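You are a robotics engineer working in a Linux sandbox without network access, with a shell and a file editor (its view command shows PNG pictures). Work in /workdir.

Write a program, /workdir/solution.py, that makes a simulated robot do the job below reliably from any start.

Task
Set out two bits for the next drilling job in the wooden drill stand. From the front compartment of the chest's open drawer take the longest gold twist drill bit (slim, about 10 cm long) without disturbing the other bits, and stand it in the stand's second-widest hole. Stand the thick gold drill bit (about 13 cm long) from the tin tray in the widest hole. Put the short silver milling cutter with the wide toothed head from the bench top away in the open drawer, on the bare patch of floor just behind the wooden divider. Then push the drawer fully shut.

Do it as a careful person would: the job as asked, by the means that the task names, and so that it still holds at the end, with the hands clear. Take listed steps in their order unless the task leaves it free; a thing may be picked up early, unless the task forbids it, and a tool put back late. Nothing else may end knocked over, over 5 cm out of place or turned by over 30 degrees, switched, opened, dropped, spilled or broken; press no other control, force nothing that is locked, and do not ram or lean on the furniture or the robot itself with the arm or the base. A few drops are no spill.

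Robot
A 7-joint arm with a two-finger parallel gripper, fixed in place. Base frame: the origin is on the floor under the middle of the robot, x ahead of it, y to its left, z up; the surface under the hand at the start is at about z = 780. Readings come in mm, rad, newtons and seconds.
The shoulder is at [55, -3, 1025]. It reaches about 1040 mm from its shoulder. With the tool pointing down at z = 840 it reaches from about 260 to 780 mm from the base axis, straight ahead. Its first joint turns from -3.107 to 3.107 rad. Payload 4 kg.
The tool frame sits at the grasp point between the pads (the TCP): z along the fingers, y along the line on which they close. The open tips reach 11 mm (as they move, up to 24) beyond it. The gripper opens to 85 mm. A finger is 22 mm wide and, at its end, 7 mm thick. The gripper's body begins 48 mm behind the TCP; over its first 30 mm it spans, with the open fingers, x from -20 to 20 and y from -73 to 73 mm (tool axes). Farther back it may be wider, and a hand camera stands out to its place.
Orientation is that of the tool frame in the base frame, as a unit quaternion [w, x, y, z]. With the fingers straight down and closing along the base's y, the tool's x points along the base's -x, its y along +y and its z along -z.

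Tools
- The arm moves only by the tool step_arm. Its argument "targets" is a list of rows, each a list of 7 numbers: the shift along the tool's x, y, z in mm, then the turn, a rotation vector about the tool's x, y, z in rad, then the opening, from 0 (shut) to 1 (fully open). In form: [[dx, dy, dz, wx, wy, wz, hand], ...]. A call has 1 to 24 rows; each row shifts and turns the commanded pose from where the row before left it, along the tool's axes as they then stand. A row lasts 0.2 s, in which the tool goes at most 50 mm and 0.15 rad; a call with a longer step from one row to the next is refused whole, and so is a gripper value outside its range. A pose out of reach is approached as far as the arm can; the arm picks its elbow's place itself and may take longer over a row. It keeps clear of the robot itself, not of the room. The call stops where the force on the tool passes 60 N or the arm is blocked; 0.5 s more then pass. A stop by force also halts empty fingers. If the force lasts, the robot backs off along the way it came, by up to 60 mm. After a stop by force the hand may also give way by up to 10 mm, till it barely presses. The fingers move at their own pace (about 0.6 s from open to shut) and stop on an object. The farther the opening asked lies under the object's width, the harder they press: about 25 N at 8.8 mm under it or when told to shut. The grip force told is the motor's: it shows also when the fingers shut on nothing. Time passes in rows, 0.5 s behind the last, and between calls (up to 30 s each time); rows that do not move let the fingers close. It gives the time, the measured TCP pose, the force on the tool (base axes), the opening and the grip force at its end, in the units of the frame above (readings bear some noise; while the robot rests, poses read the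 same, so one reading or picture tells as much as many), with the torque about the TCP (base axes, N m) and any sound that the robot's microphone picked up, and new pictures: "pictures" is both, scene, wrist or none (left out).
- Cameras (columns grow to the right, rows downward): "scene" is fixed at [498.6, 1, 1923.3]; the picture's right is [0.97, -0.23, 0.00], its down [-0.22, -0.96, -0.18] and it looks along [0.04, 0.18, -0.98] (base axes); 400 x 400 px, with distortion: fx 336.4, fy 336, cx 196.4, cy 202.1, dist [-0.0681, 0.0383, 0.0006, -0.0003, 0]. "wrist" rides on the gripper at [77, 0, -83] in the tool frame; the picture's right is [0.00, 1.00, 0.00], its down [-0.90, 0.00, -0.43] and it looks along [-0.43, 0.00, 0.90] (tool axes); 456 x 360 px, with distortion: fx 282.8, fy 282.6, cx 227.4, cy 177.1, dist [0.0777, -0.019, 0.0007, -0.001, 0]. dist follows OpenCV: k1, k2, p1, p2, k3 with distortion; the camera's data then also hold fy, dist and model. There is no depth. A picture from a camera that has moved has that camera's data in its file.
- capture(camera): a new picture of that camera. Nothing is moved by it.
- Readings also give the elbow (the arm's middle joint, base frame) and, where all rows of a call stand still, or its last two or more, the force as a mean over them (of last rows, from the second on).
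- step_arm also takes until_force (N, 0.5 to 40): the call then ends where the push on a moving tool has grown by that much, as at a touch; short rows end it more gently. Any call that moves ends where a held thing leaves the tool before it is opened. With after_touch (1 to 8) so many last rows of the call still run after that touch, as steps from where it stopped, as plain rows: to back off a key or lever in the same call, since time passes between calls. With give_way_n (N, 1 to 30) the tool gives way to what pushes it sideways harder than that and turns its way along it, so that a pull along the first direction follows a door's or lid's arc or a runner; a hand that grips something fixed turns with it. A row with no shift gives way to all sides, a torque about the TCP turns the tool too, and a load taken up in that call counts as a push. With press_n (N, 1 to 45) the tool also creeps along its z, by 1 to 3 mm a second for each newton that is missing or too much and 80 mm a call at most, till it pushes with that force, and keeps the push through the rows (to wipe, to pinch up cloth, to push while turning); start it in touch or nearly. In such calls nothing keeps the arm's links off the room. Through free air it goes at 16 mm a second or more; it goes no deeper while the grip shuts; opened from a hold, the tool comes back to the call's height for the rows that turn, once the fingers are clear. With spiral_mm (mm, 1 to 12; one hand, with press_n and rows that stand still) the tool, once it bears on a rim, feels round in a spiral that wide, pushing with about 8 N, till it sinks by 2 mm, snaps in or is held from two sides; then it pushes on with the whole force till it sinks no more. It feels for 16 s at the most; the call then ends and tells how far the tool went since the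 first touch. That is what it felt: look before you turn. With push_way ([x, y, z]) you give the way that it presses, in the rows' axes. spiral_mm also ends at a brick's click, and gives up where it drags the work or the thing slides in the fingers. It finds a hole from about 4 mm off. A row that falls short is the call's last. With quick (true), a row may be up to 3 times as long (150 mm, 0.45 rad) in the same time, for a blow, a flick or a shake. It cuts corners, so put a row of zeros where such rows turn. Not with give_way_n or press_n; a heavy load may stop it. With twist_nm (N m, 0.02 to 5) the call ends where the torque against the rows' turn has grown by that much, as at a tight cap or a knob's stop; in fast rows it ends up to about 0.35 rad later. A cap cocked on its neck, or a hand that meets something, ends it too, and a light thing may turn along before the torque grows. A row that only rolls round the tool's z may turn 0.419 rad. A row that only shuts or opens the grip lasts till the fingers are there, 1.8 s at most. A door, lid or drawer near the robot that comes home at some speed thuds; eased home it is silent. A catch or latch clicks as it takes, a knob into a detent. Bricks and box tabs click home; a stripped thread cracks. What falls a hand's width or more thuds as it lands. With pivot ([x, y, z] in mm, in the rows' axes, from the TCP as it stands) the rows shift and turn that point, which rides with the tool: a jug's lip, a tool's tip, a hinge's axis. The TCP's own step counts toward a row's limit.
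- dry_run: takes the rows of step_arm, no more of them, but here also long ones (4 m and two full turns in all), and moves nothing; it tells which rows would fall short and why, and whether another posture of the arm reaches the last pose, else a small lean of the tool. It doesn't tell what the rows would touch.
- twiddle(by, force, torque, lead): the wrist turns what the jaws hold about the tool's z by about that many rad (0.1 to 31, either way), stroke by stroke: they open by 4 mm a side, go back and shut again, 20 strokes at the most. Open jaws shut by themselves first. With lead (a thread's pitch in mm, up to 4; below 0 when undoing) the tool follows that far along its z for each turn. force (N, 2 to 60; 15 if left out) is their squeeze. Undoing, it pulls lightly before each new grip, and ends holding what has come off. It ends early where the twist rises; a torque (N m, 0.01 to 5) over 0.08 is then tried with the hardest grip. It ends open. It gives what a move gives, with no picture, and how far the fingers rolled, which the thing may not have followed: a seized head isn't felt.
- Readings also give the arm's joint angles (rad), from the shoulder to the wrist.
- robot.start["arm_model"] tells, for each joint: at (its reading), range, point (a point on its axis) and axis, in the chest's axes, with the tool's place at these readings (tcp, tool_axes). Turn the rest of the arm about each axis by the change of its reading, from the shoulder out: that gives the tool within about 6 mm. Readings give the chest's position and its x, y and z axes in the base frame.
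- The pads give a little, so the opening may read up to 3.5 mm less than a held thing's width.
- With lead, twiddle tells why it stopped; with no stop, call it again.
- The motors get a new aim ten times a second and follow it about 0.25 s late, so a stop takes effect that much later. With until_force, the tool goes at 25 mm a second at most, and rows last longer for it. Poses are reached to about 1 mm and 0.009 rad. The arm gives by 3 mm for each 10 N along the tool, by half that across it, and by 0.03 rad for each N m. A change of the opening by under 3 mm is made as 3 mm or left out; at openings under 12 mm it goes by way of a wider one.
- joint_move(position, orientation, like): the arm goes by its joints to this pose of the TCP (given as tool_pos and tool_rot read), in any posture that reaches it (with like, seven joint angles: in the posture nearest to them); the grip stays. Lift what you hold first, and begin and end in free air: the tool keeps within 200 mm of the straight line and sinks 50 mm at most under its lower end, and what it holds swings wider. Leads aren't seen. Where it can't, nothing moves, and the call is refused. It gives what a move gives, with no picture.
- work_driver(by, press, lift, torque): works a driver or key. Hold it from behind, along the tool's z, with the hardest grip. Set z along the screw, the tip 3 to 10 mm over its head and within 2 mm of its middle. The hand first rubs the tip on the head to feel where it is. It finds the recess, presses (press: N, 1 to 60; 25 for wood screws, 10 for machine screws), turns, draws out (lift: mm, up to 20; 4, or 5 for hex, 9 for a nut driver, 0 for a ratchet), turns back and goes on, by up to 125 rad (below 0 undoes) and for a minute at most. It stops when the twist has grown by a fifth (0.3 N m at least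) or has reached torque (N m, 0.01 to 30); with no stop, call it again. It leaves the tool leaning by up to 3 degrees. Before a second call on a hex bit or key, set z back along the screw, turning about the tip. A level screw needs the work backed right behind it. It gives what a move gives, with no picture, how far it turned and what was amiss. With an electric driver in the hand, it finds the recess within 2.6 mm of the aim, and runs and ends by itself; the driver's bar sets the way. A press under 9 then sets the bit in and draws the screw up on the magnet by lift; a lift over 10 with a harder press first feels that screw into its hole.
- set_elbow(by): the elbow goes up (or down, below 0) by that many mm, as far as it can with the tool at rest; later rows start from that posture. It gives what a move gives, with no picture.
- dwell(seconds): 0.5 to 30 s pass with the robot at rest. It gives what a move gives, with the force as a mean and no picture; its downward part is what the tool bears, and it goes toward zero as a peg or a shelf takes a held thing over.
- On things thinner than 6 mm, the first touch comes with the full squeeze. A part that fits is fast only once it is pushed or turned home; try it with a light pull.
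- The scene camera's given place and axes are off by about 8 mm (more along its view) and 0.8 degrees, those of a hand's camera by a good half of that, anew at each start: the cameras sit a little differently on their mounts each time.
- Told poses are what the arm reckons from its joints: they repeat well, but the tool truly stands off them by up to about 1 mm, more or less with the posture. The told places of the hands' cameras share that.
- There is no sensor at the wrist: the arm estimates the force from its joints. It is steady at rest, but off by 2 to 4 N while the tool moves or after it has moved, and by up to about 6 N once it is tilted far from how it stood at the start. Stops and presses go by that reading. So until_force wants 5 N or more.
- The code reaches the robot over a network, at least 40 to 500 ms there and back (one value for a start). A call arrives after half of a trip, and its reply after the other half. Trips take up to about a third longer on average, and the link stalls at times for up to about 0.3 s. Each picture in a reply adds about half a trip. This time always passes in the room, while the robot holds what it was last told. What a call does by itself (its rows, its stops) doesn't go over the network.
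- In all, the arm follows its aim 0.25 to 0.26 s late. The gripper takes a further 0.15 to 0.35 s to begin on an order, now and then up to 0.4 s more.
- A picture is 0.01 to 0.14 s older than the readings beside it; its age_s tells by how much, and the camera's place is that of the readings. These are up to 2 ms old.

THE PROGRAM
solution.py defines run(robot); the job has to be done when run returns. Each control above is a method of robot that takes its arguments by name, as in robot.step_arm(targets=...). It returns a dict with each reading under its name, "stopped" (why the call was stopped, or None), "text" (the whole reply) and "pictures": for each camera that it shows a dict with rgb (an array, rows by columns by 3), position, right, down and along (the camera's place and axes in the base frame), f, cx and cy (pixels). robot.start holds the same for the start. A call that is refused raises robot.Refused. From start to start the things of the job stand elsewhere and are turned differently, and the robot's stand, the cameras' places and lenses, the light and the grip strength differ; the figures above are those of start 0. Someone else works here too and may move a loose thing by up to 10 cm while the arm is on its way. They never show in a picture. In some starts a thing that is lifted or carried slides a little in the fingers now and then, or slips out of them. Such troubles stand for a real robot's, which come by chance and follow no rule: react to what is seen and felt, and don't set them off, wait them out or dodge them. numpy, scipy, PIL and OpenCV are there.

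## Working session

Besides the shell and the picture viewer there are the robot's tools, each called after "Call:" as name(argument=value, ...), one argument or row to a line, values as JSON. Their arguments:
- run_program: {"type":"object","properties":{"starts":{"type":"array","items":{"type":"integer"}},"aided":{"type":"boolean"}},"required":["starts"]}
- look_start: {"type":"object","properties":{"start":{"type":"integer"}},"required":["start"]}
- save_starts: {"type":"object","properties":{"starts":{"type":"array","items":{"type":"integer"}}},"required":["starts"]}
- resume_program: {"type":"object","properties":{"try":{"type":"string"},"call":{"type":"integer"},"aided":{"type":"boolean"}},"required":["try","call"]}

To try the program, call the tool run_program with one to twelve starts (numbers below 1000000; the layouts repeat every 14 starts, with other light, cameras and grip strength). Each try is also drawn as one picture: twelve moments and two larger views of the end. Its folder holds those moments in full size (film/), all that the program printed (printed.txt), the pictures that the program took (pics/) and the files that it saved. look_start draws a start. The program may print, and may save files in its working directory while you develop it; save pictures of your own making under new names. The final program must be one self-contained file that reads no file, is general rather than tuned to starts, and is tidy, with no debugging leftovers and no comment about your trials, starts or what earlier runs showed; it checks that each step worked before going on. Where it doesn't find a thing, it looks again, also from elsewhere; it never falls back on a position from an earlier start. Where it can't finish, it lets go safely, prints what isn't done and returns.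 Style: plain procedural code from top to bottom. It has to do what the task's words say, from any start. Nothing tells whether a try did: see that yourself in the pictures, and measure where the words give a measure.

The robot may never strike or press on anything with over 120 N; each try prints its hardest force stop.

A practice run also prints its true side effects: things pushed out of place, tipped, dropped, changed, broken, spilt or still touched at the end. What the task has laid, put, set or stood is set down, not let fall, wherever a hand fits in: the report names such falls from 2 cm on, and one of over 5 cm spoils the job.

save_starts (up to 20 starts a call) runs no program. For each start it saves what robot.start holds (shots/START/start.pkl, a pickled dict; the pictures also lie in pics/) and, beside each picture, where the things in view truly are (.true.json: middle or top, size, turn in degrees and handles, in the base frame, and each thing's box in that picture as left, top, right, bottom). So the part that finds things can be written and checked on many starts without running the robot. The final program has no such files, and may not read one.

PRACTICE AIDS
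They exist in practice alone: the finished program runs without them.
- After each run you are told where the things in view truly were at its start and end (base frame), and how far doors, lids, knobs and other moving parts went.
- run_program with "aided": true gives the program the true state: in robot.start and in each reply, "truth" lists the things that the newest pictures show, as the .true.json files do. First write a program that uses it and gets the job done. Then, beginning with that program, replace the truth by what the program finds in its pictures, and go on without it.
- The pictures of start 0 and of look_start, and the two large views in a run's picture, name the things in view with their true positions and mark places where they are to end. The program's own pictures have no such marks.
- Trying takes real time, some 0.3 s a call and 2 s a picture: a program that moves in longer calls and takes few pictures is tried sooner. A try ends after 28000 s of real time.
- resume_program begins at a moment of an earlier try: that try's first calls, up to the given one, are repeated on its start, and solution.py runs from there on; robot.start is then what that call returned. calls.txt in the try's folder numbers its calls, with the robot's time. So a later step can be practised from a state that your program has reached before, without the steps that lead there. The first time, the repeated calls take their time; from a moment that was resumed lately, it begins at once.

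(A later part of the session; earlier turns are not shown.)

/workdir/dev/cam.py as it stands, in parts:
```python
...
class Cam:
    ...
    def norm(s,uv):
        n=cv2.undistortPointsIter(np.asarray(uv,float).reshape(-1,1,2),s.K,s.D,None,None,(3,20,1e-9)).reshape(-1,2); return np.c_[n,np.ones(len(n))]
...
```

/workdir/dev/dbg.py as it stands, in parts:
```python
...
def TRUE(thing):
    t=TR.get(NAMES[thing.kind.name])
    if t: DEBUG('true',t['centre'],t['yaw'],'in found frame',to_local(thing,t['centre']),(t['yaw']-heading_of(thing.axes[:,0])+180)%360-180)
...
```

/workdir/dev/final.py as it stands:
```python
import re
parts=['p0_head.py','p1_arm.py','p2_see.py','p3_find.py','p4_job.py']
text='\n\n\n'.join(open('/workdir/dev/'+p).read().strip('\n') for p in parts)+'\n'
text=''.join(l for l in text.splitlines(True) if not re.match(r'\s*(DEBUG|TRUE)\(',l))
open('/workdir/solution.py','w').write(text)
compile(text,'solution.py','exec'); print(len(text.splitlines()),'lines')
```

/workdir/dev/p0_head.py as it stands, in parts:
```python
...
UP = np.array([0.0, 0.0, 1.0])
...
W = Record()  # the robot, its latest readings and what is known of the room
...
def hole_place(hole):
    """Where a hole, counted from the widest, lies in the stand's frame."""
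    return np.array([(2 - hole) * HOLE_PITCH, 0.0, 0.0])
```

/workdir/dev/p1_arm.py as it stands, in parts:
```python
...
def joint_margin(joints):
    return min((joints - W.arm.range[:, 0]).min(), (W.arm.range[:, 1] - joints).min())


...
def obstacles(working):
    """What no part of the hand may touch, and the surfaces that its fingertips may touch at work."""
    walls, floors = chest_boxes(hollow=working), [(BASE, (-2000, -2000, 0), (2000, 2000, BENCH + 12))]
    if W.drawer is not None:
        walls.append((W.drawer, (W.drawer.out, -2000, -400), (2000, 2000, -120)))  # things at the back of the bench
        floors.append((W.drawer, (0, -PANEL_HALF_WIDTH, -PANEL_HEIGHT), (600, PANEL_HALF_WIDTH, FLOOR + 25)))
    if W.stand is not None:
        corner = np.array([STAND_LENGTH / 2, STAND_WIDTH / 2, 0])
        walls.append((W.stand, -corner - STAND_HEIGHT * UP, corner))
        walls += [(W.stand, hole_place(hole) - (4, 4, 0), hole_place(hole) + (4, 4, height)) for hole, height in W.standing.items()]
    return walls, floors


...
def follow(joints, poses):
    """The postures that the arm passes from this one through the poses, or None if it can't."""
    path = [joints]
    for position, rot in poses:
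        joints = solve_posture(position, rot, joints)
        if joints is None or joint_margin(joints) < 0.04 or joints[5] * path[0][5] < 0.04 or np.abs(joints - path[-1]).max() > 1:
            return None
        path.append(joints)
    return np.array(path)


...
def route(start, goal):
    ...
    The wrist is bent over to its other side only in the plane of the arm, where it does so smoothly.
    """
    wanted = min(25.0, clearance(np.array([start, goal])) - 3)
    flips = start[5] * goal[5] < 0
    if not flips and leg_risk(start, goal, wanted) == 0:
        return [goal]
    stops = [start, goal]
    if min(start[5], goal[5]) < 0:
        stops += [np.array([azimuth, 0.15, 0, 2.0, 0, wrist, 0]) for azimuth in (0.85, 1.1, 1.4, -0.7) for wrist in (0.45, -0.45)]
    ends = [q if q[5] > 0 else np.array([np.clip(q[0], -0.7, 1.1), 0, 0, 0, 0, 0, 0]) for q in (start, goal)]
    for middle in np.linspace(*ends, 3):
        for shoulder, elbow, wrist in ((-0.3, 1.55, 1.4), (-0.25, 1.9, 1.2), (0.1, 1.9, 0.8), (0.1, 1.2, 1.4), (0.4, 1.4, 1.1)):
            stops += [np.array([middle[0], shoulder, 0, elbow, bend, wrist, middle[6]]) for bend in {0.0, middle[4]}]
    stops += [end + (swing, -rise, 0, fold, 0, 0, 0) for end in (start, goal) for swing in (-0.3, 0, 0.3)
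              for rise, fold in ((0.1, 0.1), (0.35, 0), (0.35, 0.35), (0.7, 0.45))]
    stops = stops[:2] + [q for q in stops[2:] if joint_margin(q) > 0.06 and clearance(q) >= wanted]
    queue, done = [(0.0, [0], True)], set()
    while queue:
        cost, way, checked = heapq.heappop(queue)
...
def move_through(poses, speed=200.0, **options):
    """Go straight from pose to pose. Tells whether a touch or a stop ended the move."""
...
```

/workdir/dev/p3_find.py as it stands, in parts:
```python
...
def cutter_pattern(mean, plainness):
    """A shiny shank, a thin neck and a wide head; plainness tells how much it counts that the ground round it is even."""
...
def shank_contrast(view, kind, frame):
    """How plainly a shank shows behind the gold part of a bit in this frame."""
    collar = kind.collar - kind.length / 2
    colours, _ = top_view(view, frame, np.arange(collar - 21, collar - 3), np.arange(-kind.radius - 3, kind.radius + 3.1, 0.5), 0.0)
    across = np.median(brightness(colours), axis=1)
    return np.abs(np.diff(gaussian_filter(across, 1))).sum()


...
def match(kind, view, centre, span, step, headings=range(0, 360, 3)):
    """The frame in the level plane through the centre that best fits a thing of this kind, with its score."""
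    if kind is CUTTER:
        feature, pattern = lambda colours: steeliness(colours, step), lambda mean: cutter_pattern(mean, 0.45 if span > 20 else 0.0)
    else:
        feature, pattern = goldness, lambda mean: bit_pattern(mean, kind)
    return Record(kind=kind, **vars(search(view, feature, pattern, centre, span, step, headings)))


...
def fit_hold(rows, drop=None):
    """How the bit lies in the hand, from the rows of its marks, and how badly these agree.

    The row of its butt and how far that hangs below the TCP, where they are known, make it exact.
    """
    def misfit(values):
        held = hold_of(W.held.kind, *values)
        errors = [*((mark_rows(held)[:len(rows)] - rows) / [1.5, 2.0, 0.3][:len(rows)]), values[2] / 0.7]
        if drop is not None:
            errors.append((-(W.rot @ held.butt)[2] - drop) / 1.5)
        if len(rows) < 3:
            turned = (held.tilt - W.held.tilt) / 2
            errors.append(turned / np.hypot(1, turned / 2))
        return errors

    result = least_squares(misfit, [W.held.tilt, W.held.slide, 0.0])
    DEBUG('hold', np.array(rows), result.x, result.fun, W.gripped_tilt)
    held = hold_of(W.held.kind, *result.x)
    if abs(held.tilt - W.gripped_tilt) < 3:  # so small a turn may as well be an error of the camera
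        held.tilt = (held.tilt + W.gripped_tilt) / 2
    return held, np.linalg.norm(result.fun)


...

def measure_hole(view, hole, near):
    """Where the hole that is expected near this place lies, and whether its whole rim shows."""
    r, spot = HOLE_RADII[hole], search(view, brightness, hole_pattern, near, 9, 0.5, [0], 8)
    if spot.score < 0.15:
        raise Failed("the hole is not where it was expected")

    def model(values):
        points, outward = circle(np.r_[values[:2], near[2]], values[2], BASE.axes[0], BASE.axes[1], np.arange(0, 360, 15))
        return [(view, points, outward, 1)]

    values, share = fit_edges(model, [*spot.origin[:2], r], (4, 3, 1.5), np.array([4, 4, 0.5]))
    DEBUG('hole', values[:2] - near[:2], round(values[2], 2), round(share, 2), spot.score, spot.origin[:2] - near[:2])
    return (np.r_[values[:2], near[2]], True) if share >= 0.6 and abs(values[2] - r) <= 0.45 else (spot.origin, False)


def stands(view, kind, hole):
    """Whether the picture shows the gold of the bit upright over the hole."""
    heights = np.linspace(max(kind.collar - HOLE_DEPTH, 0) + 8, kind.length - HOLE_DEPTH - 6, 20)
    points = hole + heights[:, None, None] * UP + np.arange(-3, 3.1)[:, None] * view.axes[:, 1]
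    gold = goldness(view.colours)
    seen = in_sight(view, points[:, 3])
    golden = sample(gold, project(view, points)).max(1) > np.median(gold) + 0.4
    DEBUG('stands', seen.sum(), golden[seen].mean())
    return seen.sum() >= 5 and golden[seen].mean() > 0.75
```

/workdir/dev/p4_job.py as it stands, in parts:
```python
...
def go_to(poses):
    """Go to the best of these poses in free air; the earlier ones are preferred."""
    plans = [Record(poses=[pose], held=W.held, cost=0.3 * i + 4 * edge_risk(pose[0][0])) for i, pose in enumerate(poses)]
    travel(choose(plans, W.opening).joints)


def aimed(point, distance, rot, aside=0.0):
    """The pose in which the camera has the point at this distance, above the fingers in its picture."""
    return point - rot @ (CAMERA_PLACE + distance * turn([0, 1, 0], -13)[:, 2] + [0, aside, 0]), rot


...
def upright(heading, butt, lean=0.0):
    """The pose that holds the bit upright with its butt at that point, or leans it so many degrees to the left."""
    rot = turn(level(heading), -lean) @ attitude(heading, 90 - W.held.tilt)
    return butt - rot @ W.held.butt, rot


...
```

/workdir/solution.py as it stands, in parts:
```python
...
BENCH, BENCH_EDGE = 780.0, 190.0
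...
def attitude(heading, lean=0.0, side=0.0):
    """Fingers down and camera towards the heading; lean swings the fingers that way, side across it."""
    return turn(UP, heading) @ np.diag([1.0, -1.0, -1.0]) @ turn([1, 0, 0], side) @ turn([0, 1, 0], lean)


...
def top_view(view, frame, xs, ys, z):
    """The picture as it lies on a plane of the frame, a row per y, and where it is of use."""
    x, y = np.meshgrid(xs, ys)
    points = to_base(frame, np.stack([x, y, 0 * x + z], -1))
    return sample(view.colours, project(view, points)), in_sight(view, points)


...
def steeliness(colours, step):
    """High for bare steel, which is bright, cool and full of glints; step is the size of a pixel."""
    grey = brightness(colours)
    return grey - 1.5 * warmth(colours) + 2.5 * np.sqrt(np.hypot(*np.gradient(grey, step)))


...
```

```bash
cd /workdir; sed -n 1081,1635p solution.py
```

```text
    # Glare can wash out its outline; where it stands as before, fewer edges will do.
    unmoved = W.stand is not None and np.linalg.norm(stand.origin - W.stand.origin) < 12 and stand.axes[:, 0] @ W.stand.axes[:, 0] > 0.99
    if share < (0.45 if unmoved else 0.72):
        return False
    W.stand = stand
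    return True


def seek_stand(views):
    """Find the stand in the pictures at hand, or else in new ones."""
    fresh = tour((bench_view, y) for y in (380, 490, 265, 150, -80, -300))
    if not any(spot_stand(view, np.array([410, view.origin[1]]), 250, 2.5) for view in itertools.chain(views, fresh)):
        raise Failed("the drill stand is not to be found")


def seek_patch(views):
    """Find the bare patch in the drawer in the pictures at hand, or else in new ones."""
    fresh = tour((drawer_view, 70, y, 70, 32) for y in (-30, 30))
    for view in itertools.chain(views, fresh):
        W.patch = find_patch(view)
        if W.patch is not None:
            return
    raise Failed("there is no bare patch behind the divider")


def over_drawer(point):
    x, y, _ = to_local(W.drawer, point)
    return x > -20 and abs(y) < PANEL_HALF_WIDTH


def spot(kind, view):
    """Seek the thing in a picture: in the drawer if the camera is close above that, else on the bench."""
    if over_drawer(view.origin) and view.origin[2] < PANEL_TOP + 180:
        return recognise(kind, view, to_base(W.drawer, (110, 0, FLOOR + 10)), 140)
    step = 2.0 if view.origin[2] > BENCH + 400 else 1.25
    return recognise(kind, view, np.array([view.origin[0] + 60, view.origin[1], BENCH + kind.radius + 2]), 180 * step, step)


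def fresh_views(kind, near):
    """New pictures of the bench and of the drawer's inside, those of the nearest places first."""
    rows = {-160: (-170, 60, 290), -70: (-280, -60, 180, 400), 90: (-320, -80, 80, 320)}
    places = [near, *to_base(W.drawer, [(x, y, 0) for x in rows for y in rows[x]])]
    close = []
    for place in sorted(places, key=lambda place: np.linalg.norm((place - near)[:2])):
        if not over_drawer(place):
            close.append((low_view, max(place[0], BENCH_EDGE + 120), place[1]))
        elif kind is not CUTTER:
            close.append((drawer_view, 65, 0.4 * to_local(W.drawer, place)[1], 60, 28))
    return tour(close + [(bench_view, W.drawer.origin[1] + y) for y in (0, -300, 300)])


def seek(kind, views, near, misses):
    """Find the thing in the pictures at hand, or else in new ones; not where it has twice been missed."""
    for view in itertools.chain(views, fresh_views(kind, near)):
        thing = spot(kind, view)
        if thing is not None and sum(np.linalg.norm(thing.origin - miss) < 20 for miss in misses) < 2:
            return thing
    raise Failed(f"the {kind.name} is not to be found{' where it can be taken' if misses else ''}")


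# ---------------------------------------------------------------- taking and laying down

def approach(thing, style):
    """Poses from free air down to the one in which the fingers hold the thing where it lies.

    The style tells where the fingers hold it, how the hand stands, and how it shifts and leans back on its way up.
    """
    point = to_base(thing, (thing.kind.grip_at - style.slide - thing.kind.length / 2, 0, 0))
    heading, reach = heading_of(thing.axes[:, 0]) + style.about, tip_reach(2 * thing.kind.radius) - thing.kind.depth
    poses = []
    for height in (165, 110, 65, 25, 0):
        share = max(height - 25, 0) / 140
        rot = attitude(heading, style.lean + share * style.unlean, style.side)
        poses.append((point + height * UP + share * style.shift - reach * rot[:, 2], rot))
    return poses


def approaches(thing, stances, slide):
    """Plans to reach the thing in the stances (about, lean, side, cost)."""
    if not in_drawer(thing.origin):
        ways = itertools.product((0, -40, -80, -120), (0,), (0, 12, 24))
    elif to_local(W.drawer, thing.origin)[0] > W.drawer.out - 100:
        ways = itertools.product((-40, -70, -100), (0, -30, 30), (0, 10, 20))
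    else:
        ways = itertools.product((0, -25, 25), (0, -30, 30), (0, 10, 20))
    ways = [(W.drawer.axes @ (x, y, 0), unlean) for x, y, unlean in ways]
    styles = [Record(slide=slide, about=about, lean=lean, side=side, shift=shift, unlean=unlean,
                     cost=cost + 0.01 * np.abs(shift).sum() + 0.03 * unlean)
              for about, lean, side, cost in stances for shift, unlean in ways]
    return [Record(poses=approach(thing, style), held=hold_in(thing, style), cost=style.cost, style=style) for style in styles]


def hold_in(thing, style):
    """How the thing will lie in the hand when it is taken in this style."""
    held = hold_of(thing.kind, np.degrees(np.arcsin(thing.axes[2, 0])) * (-1 if style.about else 1) - style.lean, style.slide)
    if style.about:
        held.butt, held.along = held.butt + 2 * (thing.kind.grip_at - style.slide) * held.along, -held.along
    return held


def frames(pose, thing):
    """Whether the camera has both ends of the thing well within its picture in this pose."""
    ends = to_base(thing, [(s * (thing.kind.length / 2 + 12), 0, 0) for s in (-1, 1)])
    return (np.abs(project(Record(origin=pose[0], axes=pose[1]), ends) - (228, 150)) < (200, 140)).all()


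def usual_stances(thing):
    """The stances that give a hold from which the thing can go straight to its place."""
    if thing.kind is CUTTER:
        return [(about, lean, side, 0.3 * abs(lean) + 0.3 * abs(side))
                for about in (0, 180) for lean in (0, -6, -12, -20) for side in (0, -6, 6, -12, 12)]
    # The camera goes to the tip, and the hand leans that way, so that it later sees past the butt.
    # On the flat bench, a hand that leans far to the side does not get both fingers down to the bit.
    leans, most = ((-10, -7, -16), 20) if in_drawer(thing.origin) else ((-10, -14, -18), 2 * thing.kind.radius)
    return [(0, lean, side, 0.3 * abs(lean + 10) + 0.5 * abs(side) + 3 * max(abs(side) - 10, 0))
            for lean in leans for side in (0, -5, 5, -10, 10, -15, 15, -20, 20) if abs(side) <= most]


def plan_taking(thing, slide):
    """How to take the thing: in a usual stance, or else in any that gets it out of a tight spot."""
    others = [(about, lean, side, 0.4 * abs(lean) + 0.8 * abs(side))
              for about in (0, 180) for lean in (0, -10, 10, -20, 20, -32, 32) for side in (0, -6, 6)]
    for stances in (usual_stances(thing), others):
        try:
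            return choose([plan for plan in approaches(thing, stances, slide) if frames(plan.poses[0], thing)], thing.kind.jaws)
        except NoRoom:
            continue
    raise NoRoom(f"the hand has no room at the {thing.kind.name}")


def side_views(pose, reach):
    """Pictures from both sides of the pose, as far from it as there is room."""
    views = []
    for s in (-1, 1):
        for distance in np.arange(reach, -1, -10):
            aside = (pose[0] + s * distance * pose[1][:, 1], pose[1])
            if hand_clearance(*between([pose, aside]), W.opening, None, True) > 12 and follow(W.joints, [aside]) is not None:
                glide(*aside)
                views.append(look())
                break
    glide(*pose)
    return views


def lower(position, rot, force=6.0, speed=20.0):
    """Go gently to the pose. Tells whether a touch ended the move."""
    return move(position, rot, speed, until_force=force)


def come_over(thing, slide):
    """Go over the thing and find it again from there. Gives its frame and the style in which to take it."""
    for _ in range(4):
        plan = plan_taking(thing, slide)
        travel(plan.joints)
        view = look()
        seen = recognise(thing.kind, view, thing.origin, 12) if in_drawer(thing.origin) else None
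        seen = seen or recognise(thing.kind, view, thing.origin, 130)
        if seen is None:
            raise Failed(f"the {thing.kind.name} is not where it seemed to be")
        if np.linalg.norm(seen.origin - thing.origin) < 10 and seen.axes[:, 0] @ thing.axes[:, 0] > 0.985:
            return seen, plan.style
        thing = seen
    raise Failed(f"the {thing.kind.name} keeps moving")


def last_look(thing):
    """With the fingers just above the thing, see that it still lies there, and exactly where."""
    kind, view = thing.kind, look()
    seen = match(kind, view, thing.origin, 12, 0.6, heading_of(thing.axes[:, 0]) + np.arange(-12, 13, 2))
    if seen.score < kind.least_score / 2 or abs(to_local(thing, seen.origin)[1]) > 5:
        raise Failed(f"the {kind.name} has been moved")
    return thing if kind is CUTTER else fit_bit(thing, [view])


def grip(thing, slide):
    """Look closely at the thing, go down to it and shut the fingers on it."""
    kind = thing.kind
    thing, style = come_over(thing, slide)
    W.way_out = approach(thing, style)
    if kind is not CUTTER:
        thing = fit_bit(thing, side_views(W.way_out[0], 80))
        W.way_out = approach(thing, style)
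    glide_through(W.way_out[1:4], 100)
    thing = last_look(thing)
    W.way_out = approach(thing, style)
    position, rot = W.way_out[-1]
    glide(position + 14 * UP, rot, 60)
    if lower(position - (0 if in_drawer(position) else 7) * UP, rot):
        glide(W.position + 0.7 * UP, rot)
    if W.position[2] > position[2] + 4.5 + np.abs(rot[2, :2]) @ (FINGER_HALF_WIDTH, kind.jaws / 2 + 7):
        raise NoRoom("something lies in the way of the fingers")
    set_opening(0)
    if not holding(kind):
        raise NoRoom(f"the fingers missed the {kind.name}")
    W.held, W.source = hold_in(thing, style), thing
    W.gripped_tilt = W.held.tilt


def take(thing):
    """Grip the thing where the fingers find room, and lift it out into free air."""
    for slide in thing.kind.slides:
        set_opening(thing.kind.jaws)
        leave()
        try:
            grip(thing, slide)
        except NoRoom as failure:
            print(f"A grip failed because {failure}.")
        else:
            return leave()
    set_opening(thing.kind.jaws)
    raise Failed(f"the {thing.kind.name} is not to be gripped")


def leave():
    """Go back up the way that led down."""
    higher = [pose for pose in W.way_out[::-1] if pose[0][2] > W.position[2] + 8]
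    if higher:
        glide(*higher[0], 50)
        glide_through(higher, 120)
    W.way_out = []


def plan_laying(places):
    about, plans = 180 if W.held.along[0] < 0 else 0, []
    for place in places:
        stances = [(about, -W.held.tilt, side, 0.15 * abs(side) + place.cost) for side in (0, -13, 13, -17, 17, -21, 21)]
        plans += approaches(place, stances, W.held.slide)
    return choose(plans, 2 * W.held.kind.radius + 7)


def lay(places):
    """Set the held thing down in one of these frames, let go and leave."""
    kind, plan = W.held.kind, plan_laying(places)
    travel(plan.joints)
    W.way_out = plan.poses
    glide_through(plan.poses[1:4], 100)
    position, rot = plan.poses[-1]
    if not lower(position - 8 * UP, rot):
        raise Failed(f"the {kind.name} did not come down as expected")
    glide(W.position + 0.7 * UP)
    set_opening(2 * kind.radius + 7)
    W.held = None
    leave()


def set_aside():
    """Lay the held thing on a bare part of the bench, to be gripped anew."""
    kind, (front, middle) = W.held.kind, W.drawer.origin[:2]
    xs, ys = np.arange(BENCH_EDGE + 50, front + 20, 2.0), middle + np.arange(-400, -40, 2.0)
    bare = is_bare(*top_view(low_view(front - 90, middle - 200), BASE, xs, ys, BENCH))
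    row, column, radius = widest_gap(binary_closing(bare, iterations=3))  # specks of dirt don't count
    if 2 * radius < kind.length / 2:
        raise Failed("there is no bare spot on the bench")
    place = np.array([xs[column], ys[row], BENCH + kind.radius])
    lay([Record(kind=kind, origin=place, axes=turn(UP, heading), cost=0.0) for heading in (0, -45, 45, -90, 90)])


# ---------------------------------------------------------------- standing a bit in its hole

def upright(heading, butt, lean=0.0):
    """The pose that holds the bit upright with its butt at that point, or leans it so many degrees to the left."""
    rot = turn(level(heading), -lean) @ attitude(heading, 90 - W.held.tilt)
    return butt - rot @ W.held.butt, rot


def butt_now():
    return W.position + W.rot @ W.held.butt


def rest_spot(heading):
    """From the hole to a plain spot of the stand's top beside it, on the side of the hand."""
    across = W.stand.axes[:, 1]
    return -14 * across * (1 if across @ level(heading) > 0 else -1)


def slant(heading):
    """How far beside a hole the hand has to hover for the camera, which sits off its middle, to see it between the fingers."""
    eye = camera_in_hand()
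    return eye[1] * (HOVER - W.held.butt[0]) / eye[0] * level(heading - 90)


def plan_standing():
    """From where the hand comes to the hole, and to which side it leans the bit to set it in."""
    hole, plans = to_base(W.stand, hole_place(W.held.kind.hole)), []
    for heading, lean in itertools.product(range(-120, 160, 5), (-ENTRY_LEAN, ENTRY_LEAN)):
        ahead, rest = level(heading), hole + rest_spot(heading)
        before = (hole + 110 * UP, hole + HOVER * UP + 14 * ahead + slant(heading), 2 * hole - rest + HOVER * UP - 10 * ahead,
                  rest, hole + 15 * UP)
        after = (hole, hole - HOLE_DEPTH * UP, hole - 20 * UP - 45 * ahead, hole + 40 * UP - 55 * ahead)
        poses = [upright(heading, butt) for butt in before + after]
        poses.insert(len(before), upright(heading, hole, lean))
        plans.append(Record(poses=poses, held=None, cost=0.2 * max(abs(heading) - 30, 0), heading=heading, lean=lean))
    return choose(plans, 2 * W.held.kind.radius + 3)


def stand_view(heading):
    """A picture of the stand from about that heading, in which it lies beside the fingers."""
    go_to([aimed(W.stand.origin, 320, attitude(heading + veer, lean), aside)
           for lean in (40, 30, 50, 20) for veer in (0, -20, 20) for aside in (-100, 100)])
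    return look()


def check_stand():
    """Look at the bit in the hand and at the stand. Tells whether that was found."""
    view = stand_view(plan_standing().heading)
    W.held, _ = fit_hold(gold_rows(view))
    return spot_stand(view, W.stand.origin, 130, 1.5)


def hover(heading, point, row):
    """A picture with the upright bit a little above the stand, in which a point of its top shows in that row."""
    poses = [upright(heading, point + HOVER * UP + ahead * level(heading)) for ahead in range(-30, 36)]
    glide(*min(poses, key=lambda pose: abs(project(Record(origin=pose[0], axes=pose[1]), point)[1] - row)), 100)
    return look()


def sight_hole(heading, near):
    """Find the hole, which is expected near this place, past the butt of the bit; aim anew till it shows where aimed."""
    hole, row = near, max(np.clip(project(BASE, PAD_END)[1] + 10, 339, 349), mark_rows(W.held)[2] + 14)
    for _ in range(4):
        aim = hole
        hole, whole = measure_hole(hover(heading, aim + slant(heading), row), W.held.kind.hole, near)
        if whole and np.linalg.norm(hole - aim) < 2.5:
            return hole
    raise Failed("the hole is not to be made out")


def feel_hold(heading, hole):
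    """Find exactly where the butt of the bit is: see it against the stand's top, then set it on that. Gives that height."""
    collar, tip, butt = mark_rows(W.held)
    rest = hole + rest_spot(heading)
    view = hover(heading, 2 * hole - rest, butt + 2)
    seen_collar, seen_tip = gold_rows(view)
    seen_butt = butt_row(view, butt + seen_collar - collar)
    glide(*upright(heading, rest + 15 * UP))
    if not lower(*upright(heading, rest - 12 * UP), speed=10):
        raise Failed("the bit did not meet the stand")
    # Wood behind the tip can pass for gold, so the tip's earlier row gets its chance too.
    marks = [[seen_collar, row] + ([] if seen_butt is None else [seen_butt]) for row in (seen_tip, tip)]
    fits = [fit_hold(rows, W.position[2] - hole[2]) for rows in marks]
    held, misfit = min(fits, key=lambda fit: fit[1])
    top = (W.position + W.rot @ held.butt)[2]
    glide(W.position + 10 * UP, speed=40)
    if misfit > 4:
        raise Failed("the bit has shifted in the fingers")
    W.held = held
    return top


def enter_hole(heading, lean, hole):
    """Dip the edge of the leaning bit's butt into the hole, hook the rim and straighten it. Tells whether it is in."""
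    kind, way = W.held.kind, np.sign(lean) * level(heading + 90)
    start = hole - 0.46 * kind.radius * way
    for _ in range(4):  # the joints stick a little: come down again till the butt is on its line
        glide_through([upright(heading, start + height * UP, lean) for height in (10, 4)], 30)
        if np.linalg.norm((butt_now() - start)[:2]) < 0.5:
            break
    lower(W.position - 6 * UP, W.rot, 5, 10)
    start, play = butt_now(), HOLE_RADII[kind.hole] - kind.radius
    steps = ((2.7, 0.2, lean), (3.4, -1.3, lean), (3.9, -2.5, lean / 2), (4.2, -4.5, 0))
    move_through([upright(heading, start + (on + play) * way + up * UP, slant) for on, up, slant in steps], 10, until_force=10)
    return butt_now()[2] < start[2] - 3


def sink(heading, top):
    """Lower the bit to the bottom of its hole; where it binds, rock it to the side where it gives. Gives its depth."""
    rock, deepest, rocks = 0.0, -np.inf, [0.0]
    while rocks and deepest < HOLE_DEPTH - 3:
        swing = rocks.pop(0) - rock
        if swing:
            pivot, rot = butt_now() + (top - butt_now()[2]) / 2 * UP, turn(level(heading + 90), swing)
            move(pivot + rot @ (W.position - pivot), rot @ W.rot)
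        rock += swing
        lower(W.position - (butt_now()[2] - top + HOLE_DEPTH + 4) * UP, W.rot, 7, 15)
        if top - butt_now()[2] > deepest + 0.8:
            deepest, way = top - butt_now()[2], 1 if swing > 0 else -1
            rocks = [rock + way * more for more in (1.5, -1.5, 3.0, -3.0, 0.0) if abs(rock + way * more) < 10]
    return deepest


def stand_bit():
    """Stand the held bit in its hole, let go and see that it stands."""
    kind = W.held.kind
    if not check_stand():
        seek_stand([])
        if not check_stand():
            raise Failed("the drill stand is not to be made out")
    plan = plan_standing()
    heading, ahead = plan.heading, level(plan.heading)
    travel(plan.joints)
    W.way_out = plan.poses[:2]
    hole = sight_hole(heading, to_base(W.stand, hole_place(kind.hole)))
    hole[2] = feel_hold(heading, hole)
    for shift in (0.0, 1.2, -1.2):
        hole = sight_hole(heading, hole)
        if enter_hole(heading, plan.lean, hole + shift * ahead):
            break
        glide(W.position + 12 * UP, speed=30)
    else:
        raise Failed("the bit does not find its hole")
    if sink(heading, hole[2]) < 8:
        raise Failed("the bit does not go down its hole")
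    hole = np.r_[butt_now()[:2], hole[2]]
    set_opening(2 * kind.radius + 5.5)
    W.held, W.standing[kind.hole] = None, kind.length - HOLE_DEPTH
    here, rot = W.position, W.rot
    glide(here - 45 * ahead + 10 * UP, rot, 60)
    view = look()
    glide_through([(here - 55 * ahead + 70 * UP, rot), (here - 55 * ahead + 110 * UP, rot)], 120)
    W.way_out = []
    if not stands(view, kind, hole):
        raise Failed("the bit does not stand in its hole")


def is_standing(kind):
    """Look from two sides whether the bit stands in its hole."""
    W.standing[kind.hole] = kind.length - HOLE_DEPTH
    for heading in (0, 60):
        view = stand_view(heading)
        if not (spot_stand(view, W.stand.origin, 130, 1.5) and stands(view, kind, to_base(W.stand, hole_place(kind.hole)))):
            del W.standing[kind.hole]
            return False
    return True


# ---------------------------------------------------------------- the cutter and the drawer

def put_away():
    """Lay the held cutter on the bare patch behind the divider."""
    patch = to_base(W.drawer, W.patch + 8 * UP)
    lay([Record(kind=CUTTER, origin=patch, axes=W.drawer.axes @ turn(UP, heading + veer), cost=0.1 * abs(veer))
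         for heading in (90, -90) for veer in (0, -25, 25)])
    if not patch_is_covered(drawer_view(70, 0, 70, 32)):
        raise Failed("the cutter does not lie on the patch")


def pushing(depth, heading):
    """The pose in which the edge of the shut fingertips is where the panel is when pushed in by so much.

    The hand leans farther back as it nears the chest, to keep clear of the handle above.
    """
    rot = W.drawer.axes @ attitude(heading, 42 + 20 * max(depth, 0) / W.drawer.out)
    return to_base(W.drawer, (depth, 0, -20)) - rot @ (FINGER_HALF_WIDTH, 0, tip_reach(0)), rot


def pushed_in():
    return to_local(W.drawer, W.position + W.rot @ (FINGER_HALF_WIDTH, 0, tip_reach(0)))[0]


def shut_drawer():
    """Push the drawer home with the shut fingers on its panel, above the handle."""
    set_opening(0)
    out = W.drawer.out
    plan = choose([Record(poses=[pushing(-55, heading), pushing(-20, heading)], held=None, cost=0.2 * abs(heading + 15),
                          heading=heading) for heading in (-15, 0, -30, 15)], 0.0)
    travel(plan.joints)
    glide(*plan.poses[1], 60)
    for depth, speed, force in ((out - 16, 25, 40), (out + 15, 4, 25), (out + 20, 8, 40), (out + 20, 8, None)):
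        stopped = move(*pushing(depth, plan.heading), speed, **({"until_force": force} if force else {}))
        shut = stopped and pushed_in() > out - 11
        if shut:
            break
    glide(*pushing(pushed_in() - 70, plan.heading), 60)
    if not shut:
        raise Failed("the drawer does not go fully in")


# ---------------------------------------------------------------- the job

def recover():
    """After a step has failed, see whether the hand still holds its thing, and go back into free air."""
    for tries_left in (1, 0):
        if W.held is not None:
            set_opening(0)
            W.held = W.held if holding(W.held.kind) else None
        try:
            return leave()
        except Failed:
            if not tries_left:
                raise


def worked(step, *arguments):
    """Take a step. Where it fails, say so and get ready for another try."""
    try:
        step(*arguments)
    except Failed as failure:
        print(f"A try failed because {failure}.")
        recover()
        return False
    return True


def is_well_held():
    """Whether the hand holds its thing so that it can put it in its place: a bit near its middle, tip to the camera."""
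    held = W.held
    return held is not None and (held.kind is CUTTER or abs(held.slide) < 15 and 0 < held.tilt < 27 and held.along[0] > 0)


def is_in_place(kind):
    return patch_is_covered(drawer_view(70, -25, 70, 32)) if kind is CUTTER else is_standing(kind)


def fetch_and_place(kind, views, near):
    """Find the thing, take it and put it in its place; after a mishap, go on from how things then are."""
    place, misses = put_away if kind is CUTTER else stand_bit, []
    for _ in range(9):
        thing, views, W.source = seek(kind, views, near, misses), [], None
        worked(take, thing)
        if W.source is None:
            near = thing.origin
            misses.append(near)
            continue
        if any(is_well_held() and worked(place) for _ in range(2)):
            return
        if W.held is not None and not worked(set_aside) and W.held is not None:
            break
        near = W.position
        if is_in_place(kind):
            return
    raise Failed(f"no try with the {kind.name} worked")


def let_go():
    """Put back what the hand still holds."""
    try:
        recover()
        if W.held is not None:
            lay([Record(**vars(W.source), cost=0.0)])
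    except (Failed, W.robot.Refused) as failure:
        print(f"The hand could not get clear: {failure}.")


def run(robot):
    W.robot, W.arm, W.lens = robot, arm_model(robot.start), robot.start["pictures"]["wrist"]
    W.offset, W.mount, W.hand = np.zeros(3), np.zeros(6), 1.0
    W.held = W.drawer = W.stand = None
    W.standing, W.way_out = dict(OWN_BITS), []
    note(robot.start)
    undone = ["stand the slim bit", "stand the thick bit", "put the cutter away", "shut the drawer"]
    try:
        bench_views, drawer_views = survey()
        seek_stand(bench_views[::-1])
        seek_patch(drawer_views[::-1])
        # For each thing, the pictures at hand that may show it, and where from the drawer to begin any further search.
        things = ((SLIM, drawer_views, (80, 0, 0)), (THICK, bench_views, (100, -300, 0)), (CUTTER, [], (-100, -50, 0)))
        for kind, views, near in things:
            fetch_and_place(kind, views, to_base(W.drawer, near))
            undone.pop(0)
        if not worked(shut_drawer):
            shut_drawer()
        print("Done.")
    except (Failed, robot.Refused) as failure:
        let_go()
        print(f"Stopped because {failure}. Not done: {', '.join(undone)}.")
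```

```bash
cd /workdir; python3 - <<'E'
import re
def sub(f,a,b):
    t=open(f).read(); assert t.count(a)==1,(f,a,t.count(a)); open(f,'w').write(t.replace(a,b))
sub('dev/p3_find.py',"The row of its butt and how far that hangs below the TCP, where they are known, make it exact.",
    "The row of its butt and how far that hangs below the TCP count too, where they are known.")
sub('dev/p4_job.py',"move_through([upright(heading, start + (on + play) * way + up * UP, slant) for on, up, slant in steps], 10, until_force=10)",
    "move_through([upright(heading, start + (on + play) * way + up * UP, tilt) for on, up, tilt in steps], 10, until_force=10)")
sub('dev/p4_job.py',"""    unmoved = W.stand is not None and np.linalg.norm(stand.origin - W.stand.origin) < 12 and stand.axes[:, 0] @ W.stand.axes[:, 0] > 0.99
""","""    unmoved = W.stand is not None and coincide(stand, W.stand, 12, 0.99)
""")
sub('dev/p4_job.py',"if np.linalg.norm(seen.origin - thing.origin) < 10 and seen.axes[:, 0] @ thing.axes[:, 0] > 0.985:","if coincide(seen, thing, 10, 0.985):")
E
grep -n "def in_drawer" dev/p*.py; awk 'length>128{print FILENAME": "FNR": "length}' dev/p[0-4]*.py; python3 -m pyflakes --version
```

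```text
dev/p0_head.py:105:def in_drawer(point):
dev/p1_arm.py: 114: 132
dev/p1_arm.py: 163: 129
dev/p1_arm.py: 221: 130
dev/p3_find.py: 163: 132
dev/p3_find.py: 198: 131
dev/p4_job.py: 28: 129
python3.13: No module named pyflakes
```

```bash
cd /workdir; python3 - <<'E'
def sub(f,a,b):
    t=open(f).read(); assert t.count(a)==1,(f,a,t.count(a)); open(f,'w').write(t.replace(a,b))
sub('dev/p0_head.py',"def in_drawer(point):",'''def coincide(frame, other, distance, cosine):
    """Whether two frames lie within that distance, with their x axes that nearly alike."""
    return np.linalg.norm(frame.origin - other.origin) < distance and frame.axes[:, 0] @ other.axes[:, 0] > cosine


def in_drawer(point):''')
sub('dev/p1_arm.py',"""        walls += [(W.stand, hole_place(hole) - (4, 4, 0), hole_place(hole) + (4, 4, height)) for hole, height in W.standing.items()]
""","""        walls += [(W.stand, hole_place(hole) - (4, 4, 0), hole_place(hole) + (4, 4, height))
                  for hole, height in W.standing.items()]
""")
sub('dev/p1_arm.py',"""        if joints is None or joint_margin(joints) < 0.04 or joints[5] * path[0][5] < 0.04 or np.abs(joints - path[-1]).max() > 1:
            return None
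""","""        if joints is None or joint_margin(joints) < 0.04:
            return None
        if joints[5] * path[0][5] < 0.04 or np.abs(joints - path[-1]).max() > 1:
            return None
""")
sub('dev/p1_arm.py',"""        stops += [np.array([azimuth, 0.15, 0, 2.0, 0, wrist, 0]) for azimuth in (0.85, 1.1, 1.4, -0.7) for wrist in (0.45, -0.45)]
""","""        stops += [np.array([azimuth, 0.15, 0, 2.0, 0, wrist, 0])
                  for azimuth in (0.85, 1.1, 1.4, -0.7) for wrist in (0.45, -0.45)]
""")
sub('dev/p3_find.py',"""    colours, _ = top_view(view, frame, np.arange(collar - 21, collar - 3), np.arange(-kind.radius - 3, kind.radius + 3.1, 0.5), 0.0)
""","""    xs, ys = np.arange(collar - 21, collar - 3), np.arange(-kind.radius - 3, kind.radius + 3.1, 0.5)
    colours, _ = top_view(view, frame, xs, ys, 0.0)
""")
sub('dev/p3_find.py',"""        feature, pattern = lambda colours: steeliness(colours, step), lambda mean: cutter_pattern(mean, 0.45 if span > 20 else 0.0)
""","""        plainness = 0.45 if span > 20 else 0.0
        feature, pattern = lambda colours: steeliness(colours, step), lambda mean: cutter_pattern(mean, plainness)
""")
E
sed -n 28p dev/p4_job.py; python3 dev/final.py; python3 - <<'E'
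import ast,re,builtins
src=open('/workdir/solution.py').read(); tree=ast.parse(src)
defs=set()
for n in tree.body:
    if isinstance(n,(ast.FunctionDef,ast.ClassDef)): defs.add(n.name)
    elif isinstance(n,ast.Assign):
        for t in n.targets:
            for x in ast.walk(t):
                if isinstance(x,ast.Name): defs.add(x.id)
    elif isinstance(n,(ast.Import,ast.ImportFrom)):
        for a in n.names: defs.add((a.asname or a.name).split('.')[0])
used=[x.id for x in ast.walk(tree) if isinstance(x,ast.Name) and isinstance(x.ctx,ast.Load)]
print('unused top-level',[d for d in defs if d not in used])
for f in tree.body:
    if isinstance(f,ast.FunctionDef):
        st={x.id for x in ast.walk(f) if isinstance(x,ast.Name) and isinstance(x.ctx,ast.Store)}|{a.arg for x in ast.walk(f) if isinstance(x,ast.arguments) for a in x.args+([x.vararg] if x.vararg else [])+([x.kwarg] if x.kwarg else [])}|{x.name for x in ast.walk(f) if isinstance(x,ast.FunctionDef) and x is not f}|{x.name for x in ast.walk(f) if isinstance(x,ast.ExceptHandler) and x.name}
        ld={x.id for x in ast.walk(f) if isinstance(x,ast.Name) and isinstance(x.ctx,ast.Load)}
        u=[s for s in st if s not in ld and s!='_']
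        m=[l for l in ld if l not in st and l not in defs and not hasattr(builtins,l)]
        sh=[s for s in st if s in defs]
        if u or m or sh: print(f.name,'unused',u,'missing',m,'shadow',sh)
print(re.findall(r'DEBUG|TRUE|truth|open\(|pickle|start \d',src))
print(max(map(len,src.splitlines())))
E
```

```text
    go_to([aimed(np.array([x, y, BENCH]), distance, attitude(0, lean)) for distance in (340, 380, 450) for lean in (22, 30, 15)])
1646 lines
unused top-level ['run']
measure_hole unused [] missing [] shadow ['spot']
[]
129
```

```bash
cd /workdir; python3 - <<'E'
def sub(f,a,b):
    t=open(f).read(); assert t.count(a)==1,(f,a,t.count(a)); open(f,'w').write(t.replace(a,b))
sub('dev/p4_job.py',"""    go_to([aimed(np.array([x, y, BENCH]), distance, attitude(0, lean)) for distance in (340, 380, 450) for lean in (22, 30, 15)])
""","""    place = np.array([x, y, BENCH])
    go_to([aimed(place, distance, attitude(0, lean)) for distance in (340, 380, 450) for lean in (22, 30, 15)])
""")
t=open('dev/p3_find.py').read()
i=t.index('def measure_hole'); j=t.index('def stands')
import re
t=t[:i]+t[i:j].replace('r, spot =','r, dark =').replace('spot.','dark.')+t[j:]
open('dev/p3_find.py','w').write(t)
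print(t[i:j])
E
python3 dev/final.py; cp solution.py dev/final_v3.py; python3 -c "import solution"
```

```text
def measure_hole(view, hole, near):
    """Where the hole that is expected near this place lies, and whether its whole rim shows."""
    r, dark = HOLE_RADII[hole], search(view, brightness, hole_pattern, near, 9, 0.5, [0], 8)
    if dark.score < 0.15:
        raise Failed("the hole is not where it was expected")

    def model(values):
        points, outward = circle(np.r_[values[:2], near[2]], values[2], BASE.axes[0], BASE.axes[1], np.arange(0, 360, 15))
        return [(view, points, outward, 1)]

    values, share = fit_edges(model, [*dark.origin[:2], r], (4, 3, 1.5), np.array([4, 4, 0.5]))
    DEBUG('hole', values[:2] - near[:2], round(values[2], 2), round(share, 2), dark.score, dark.origin[:2] - near[:2])
    return (np.r_[values[:2], near[2]], True) if share >= 0.6 and abs(values[2] - r) <= 0.45 else (dark.origin, False)



1647 lines
```

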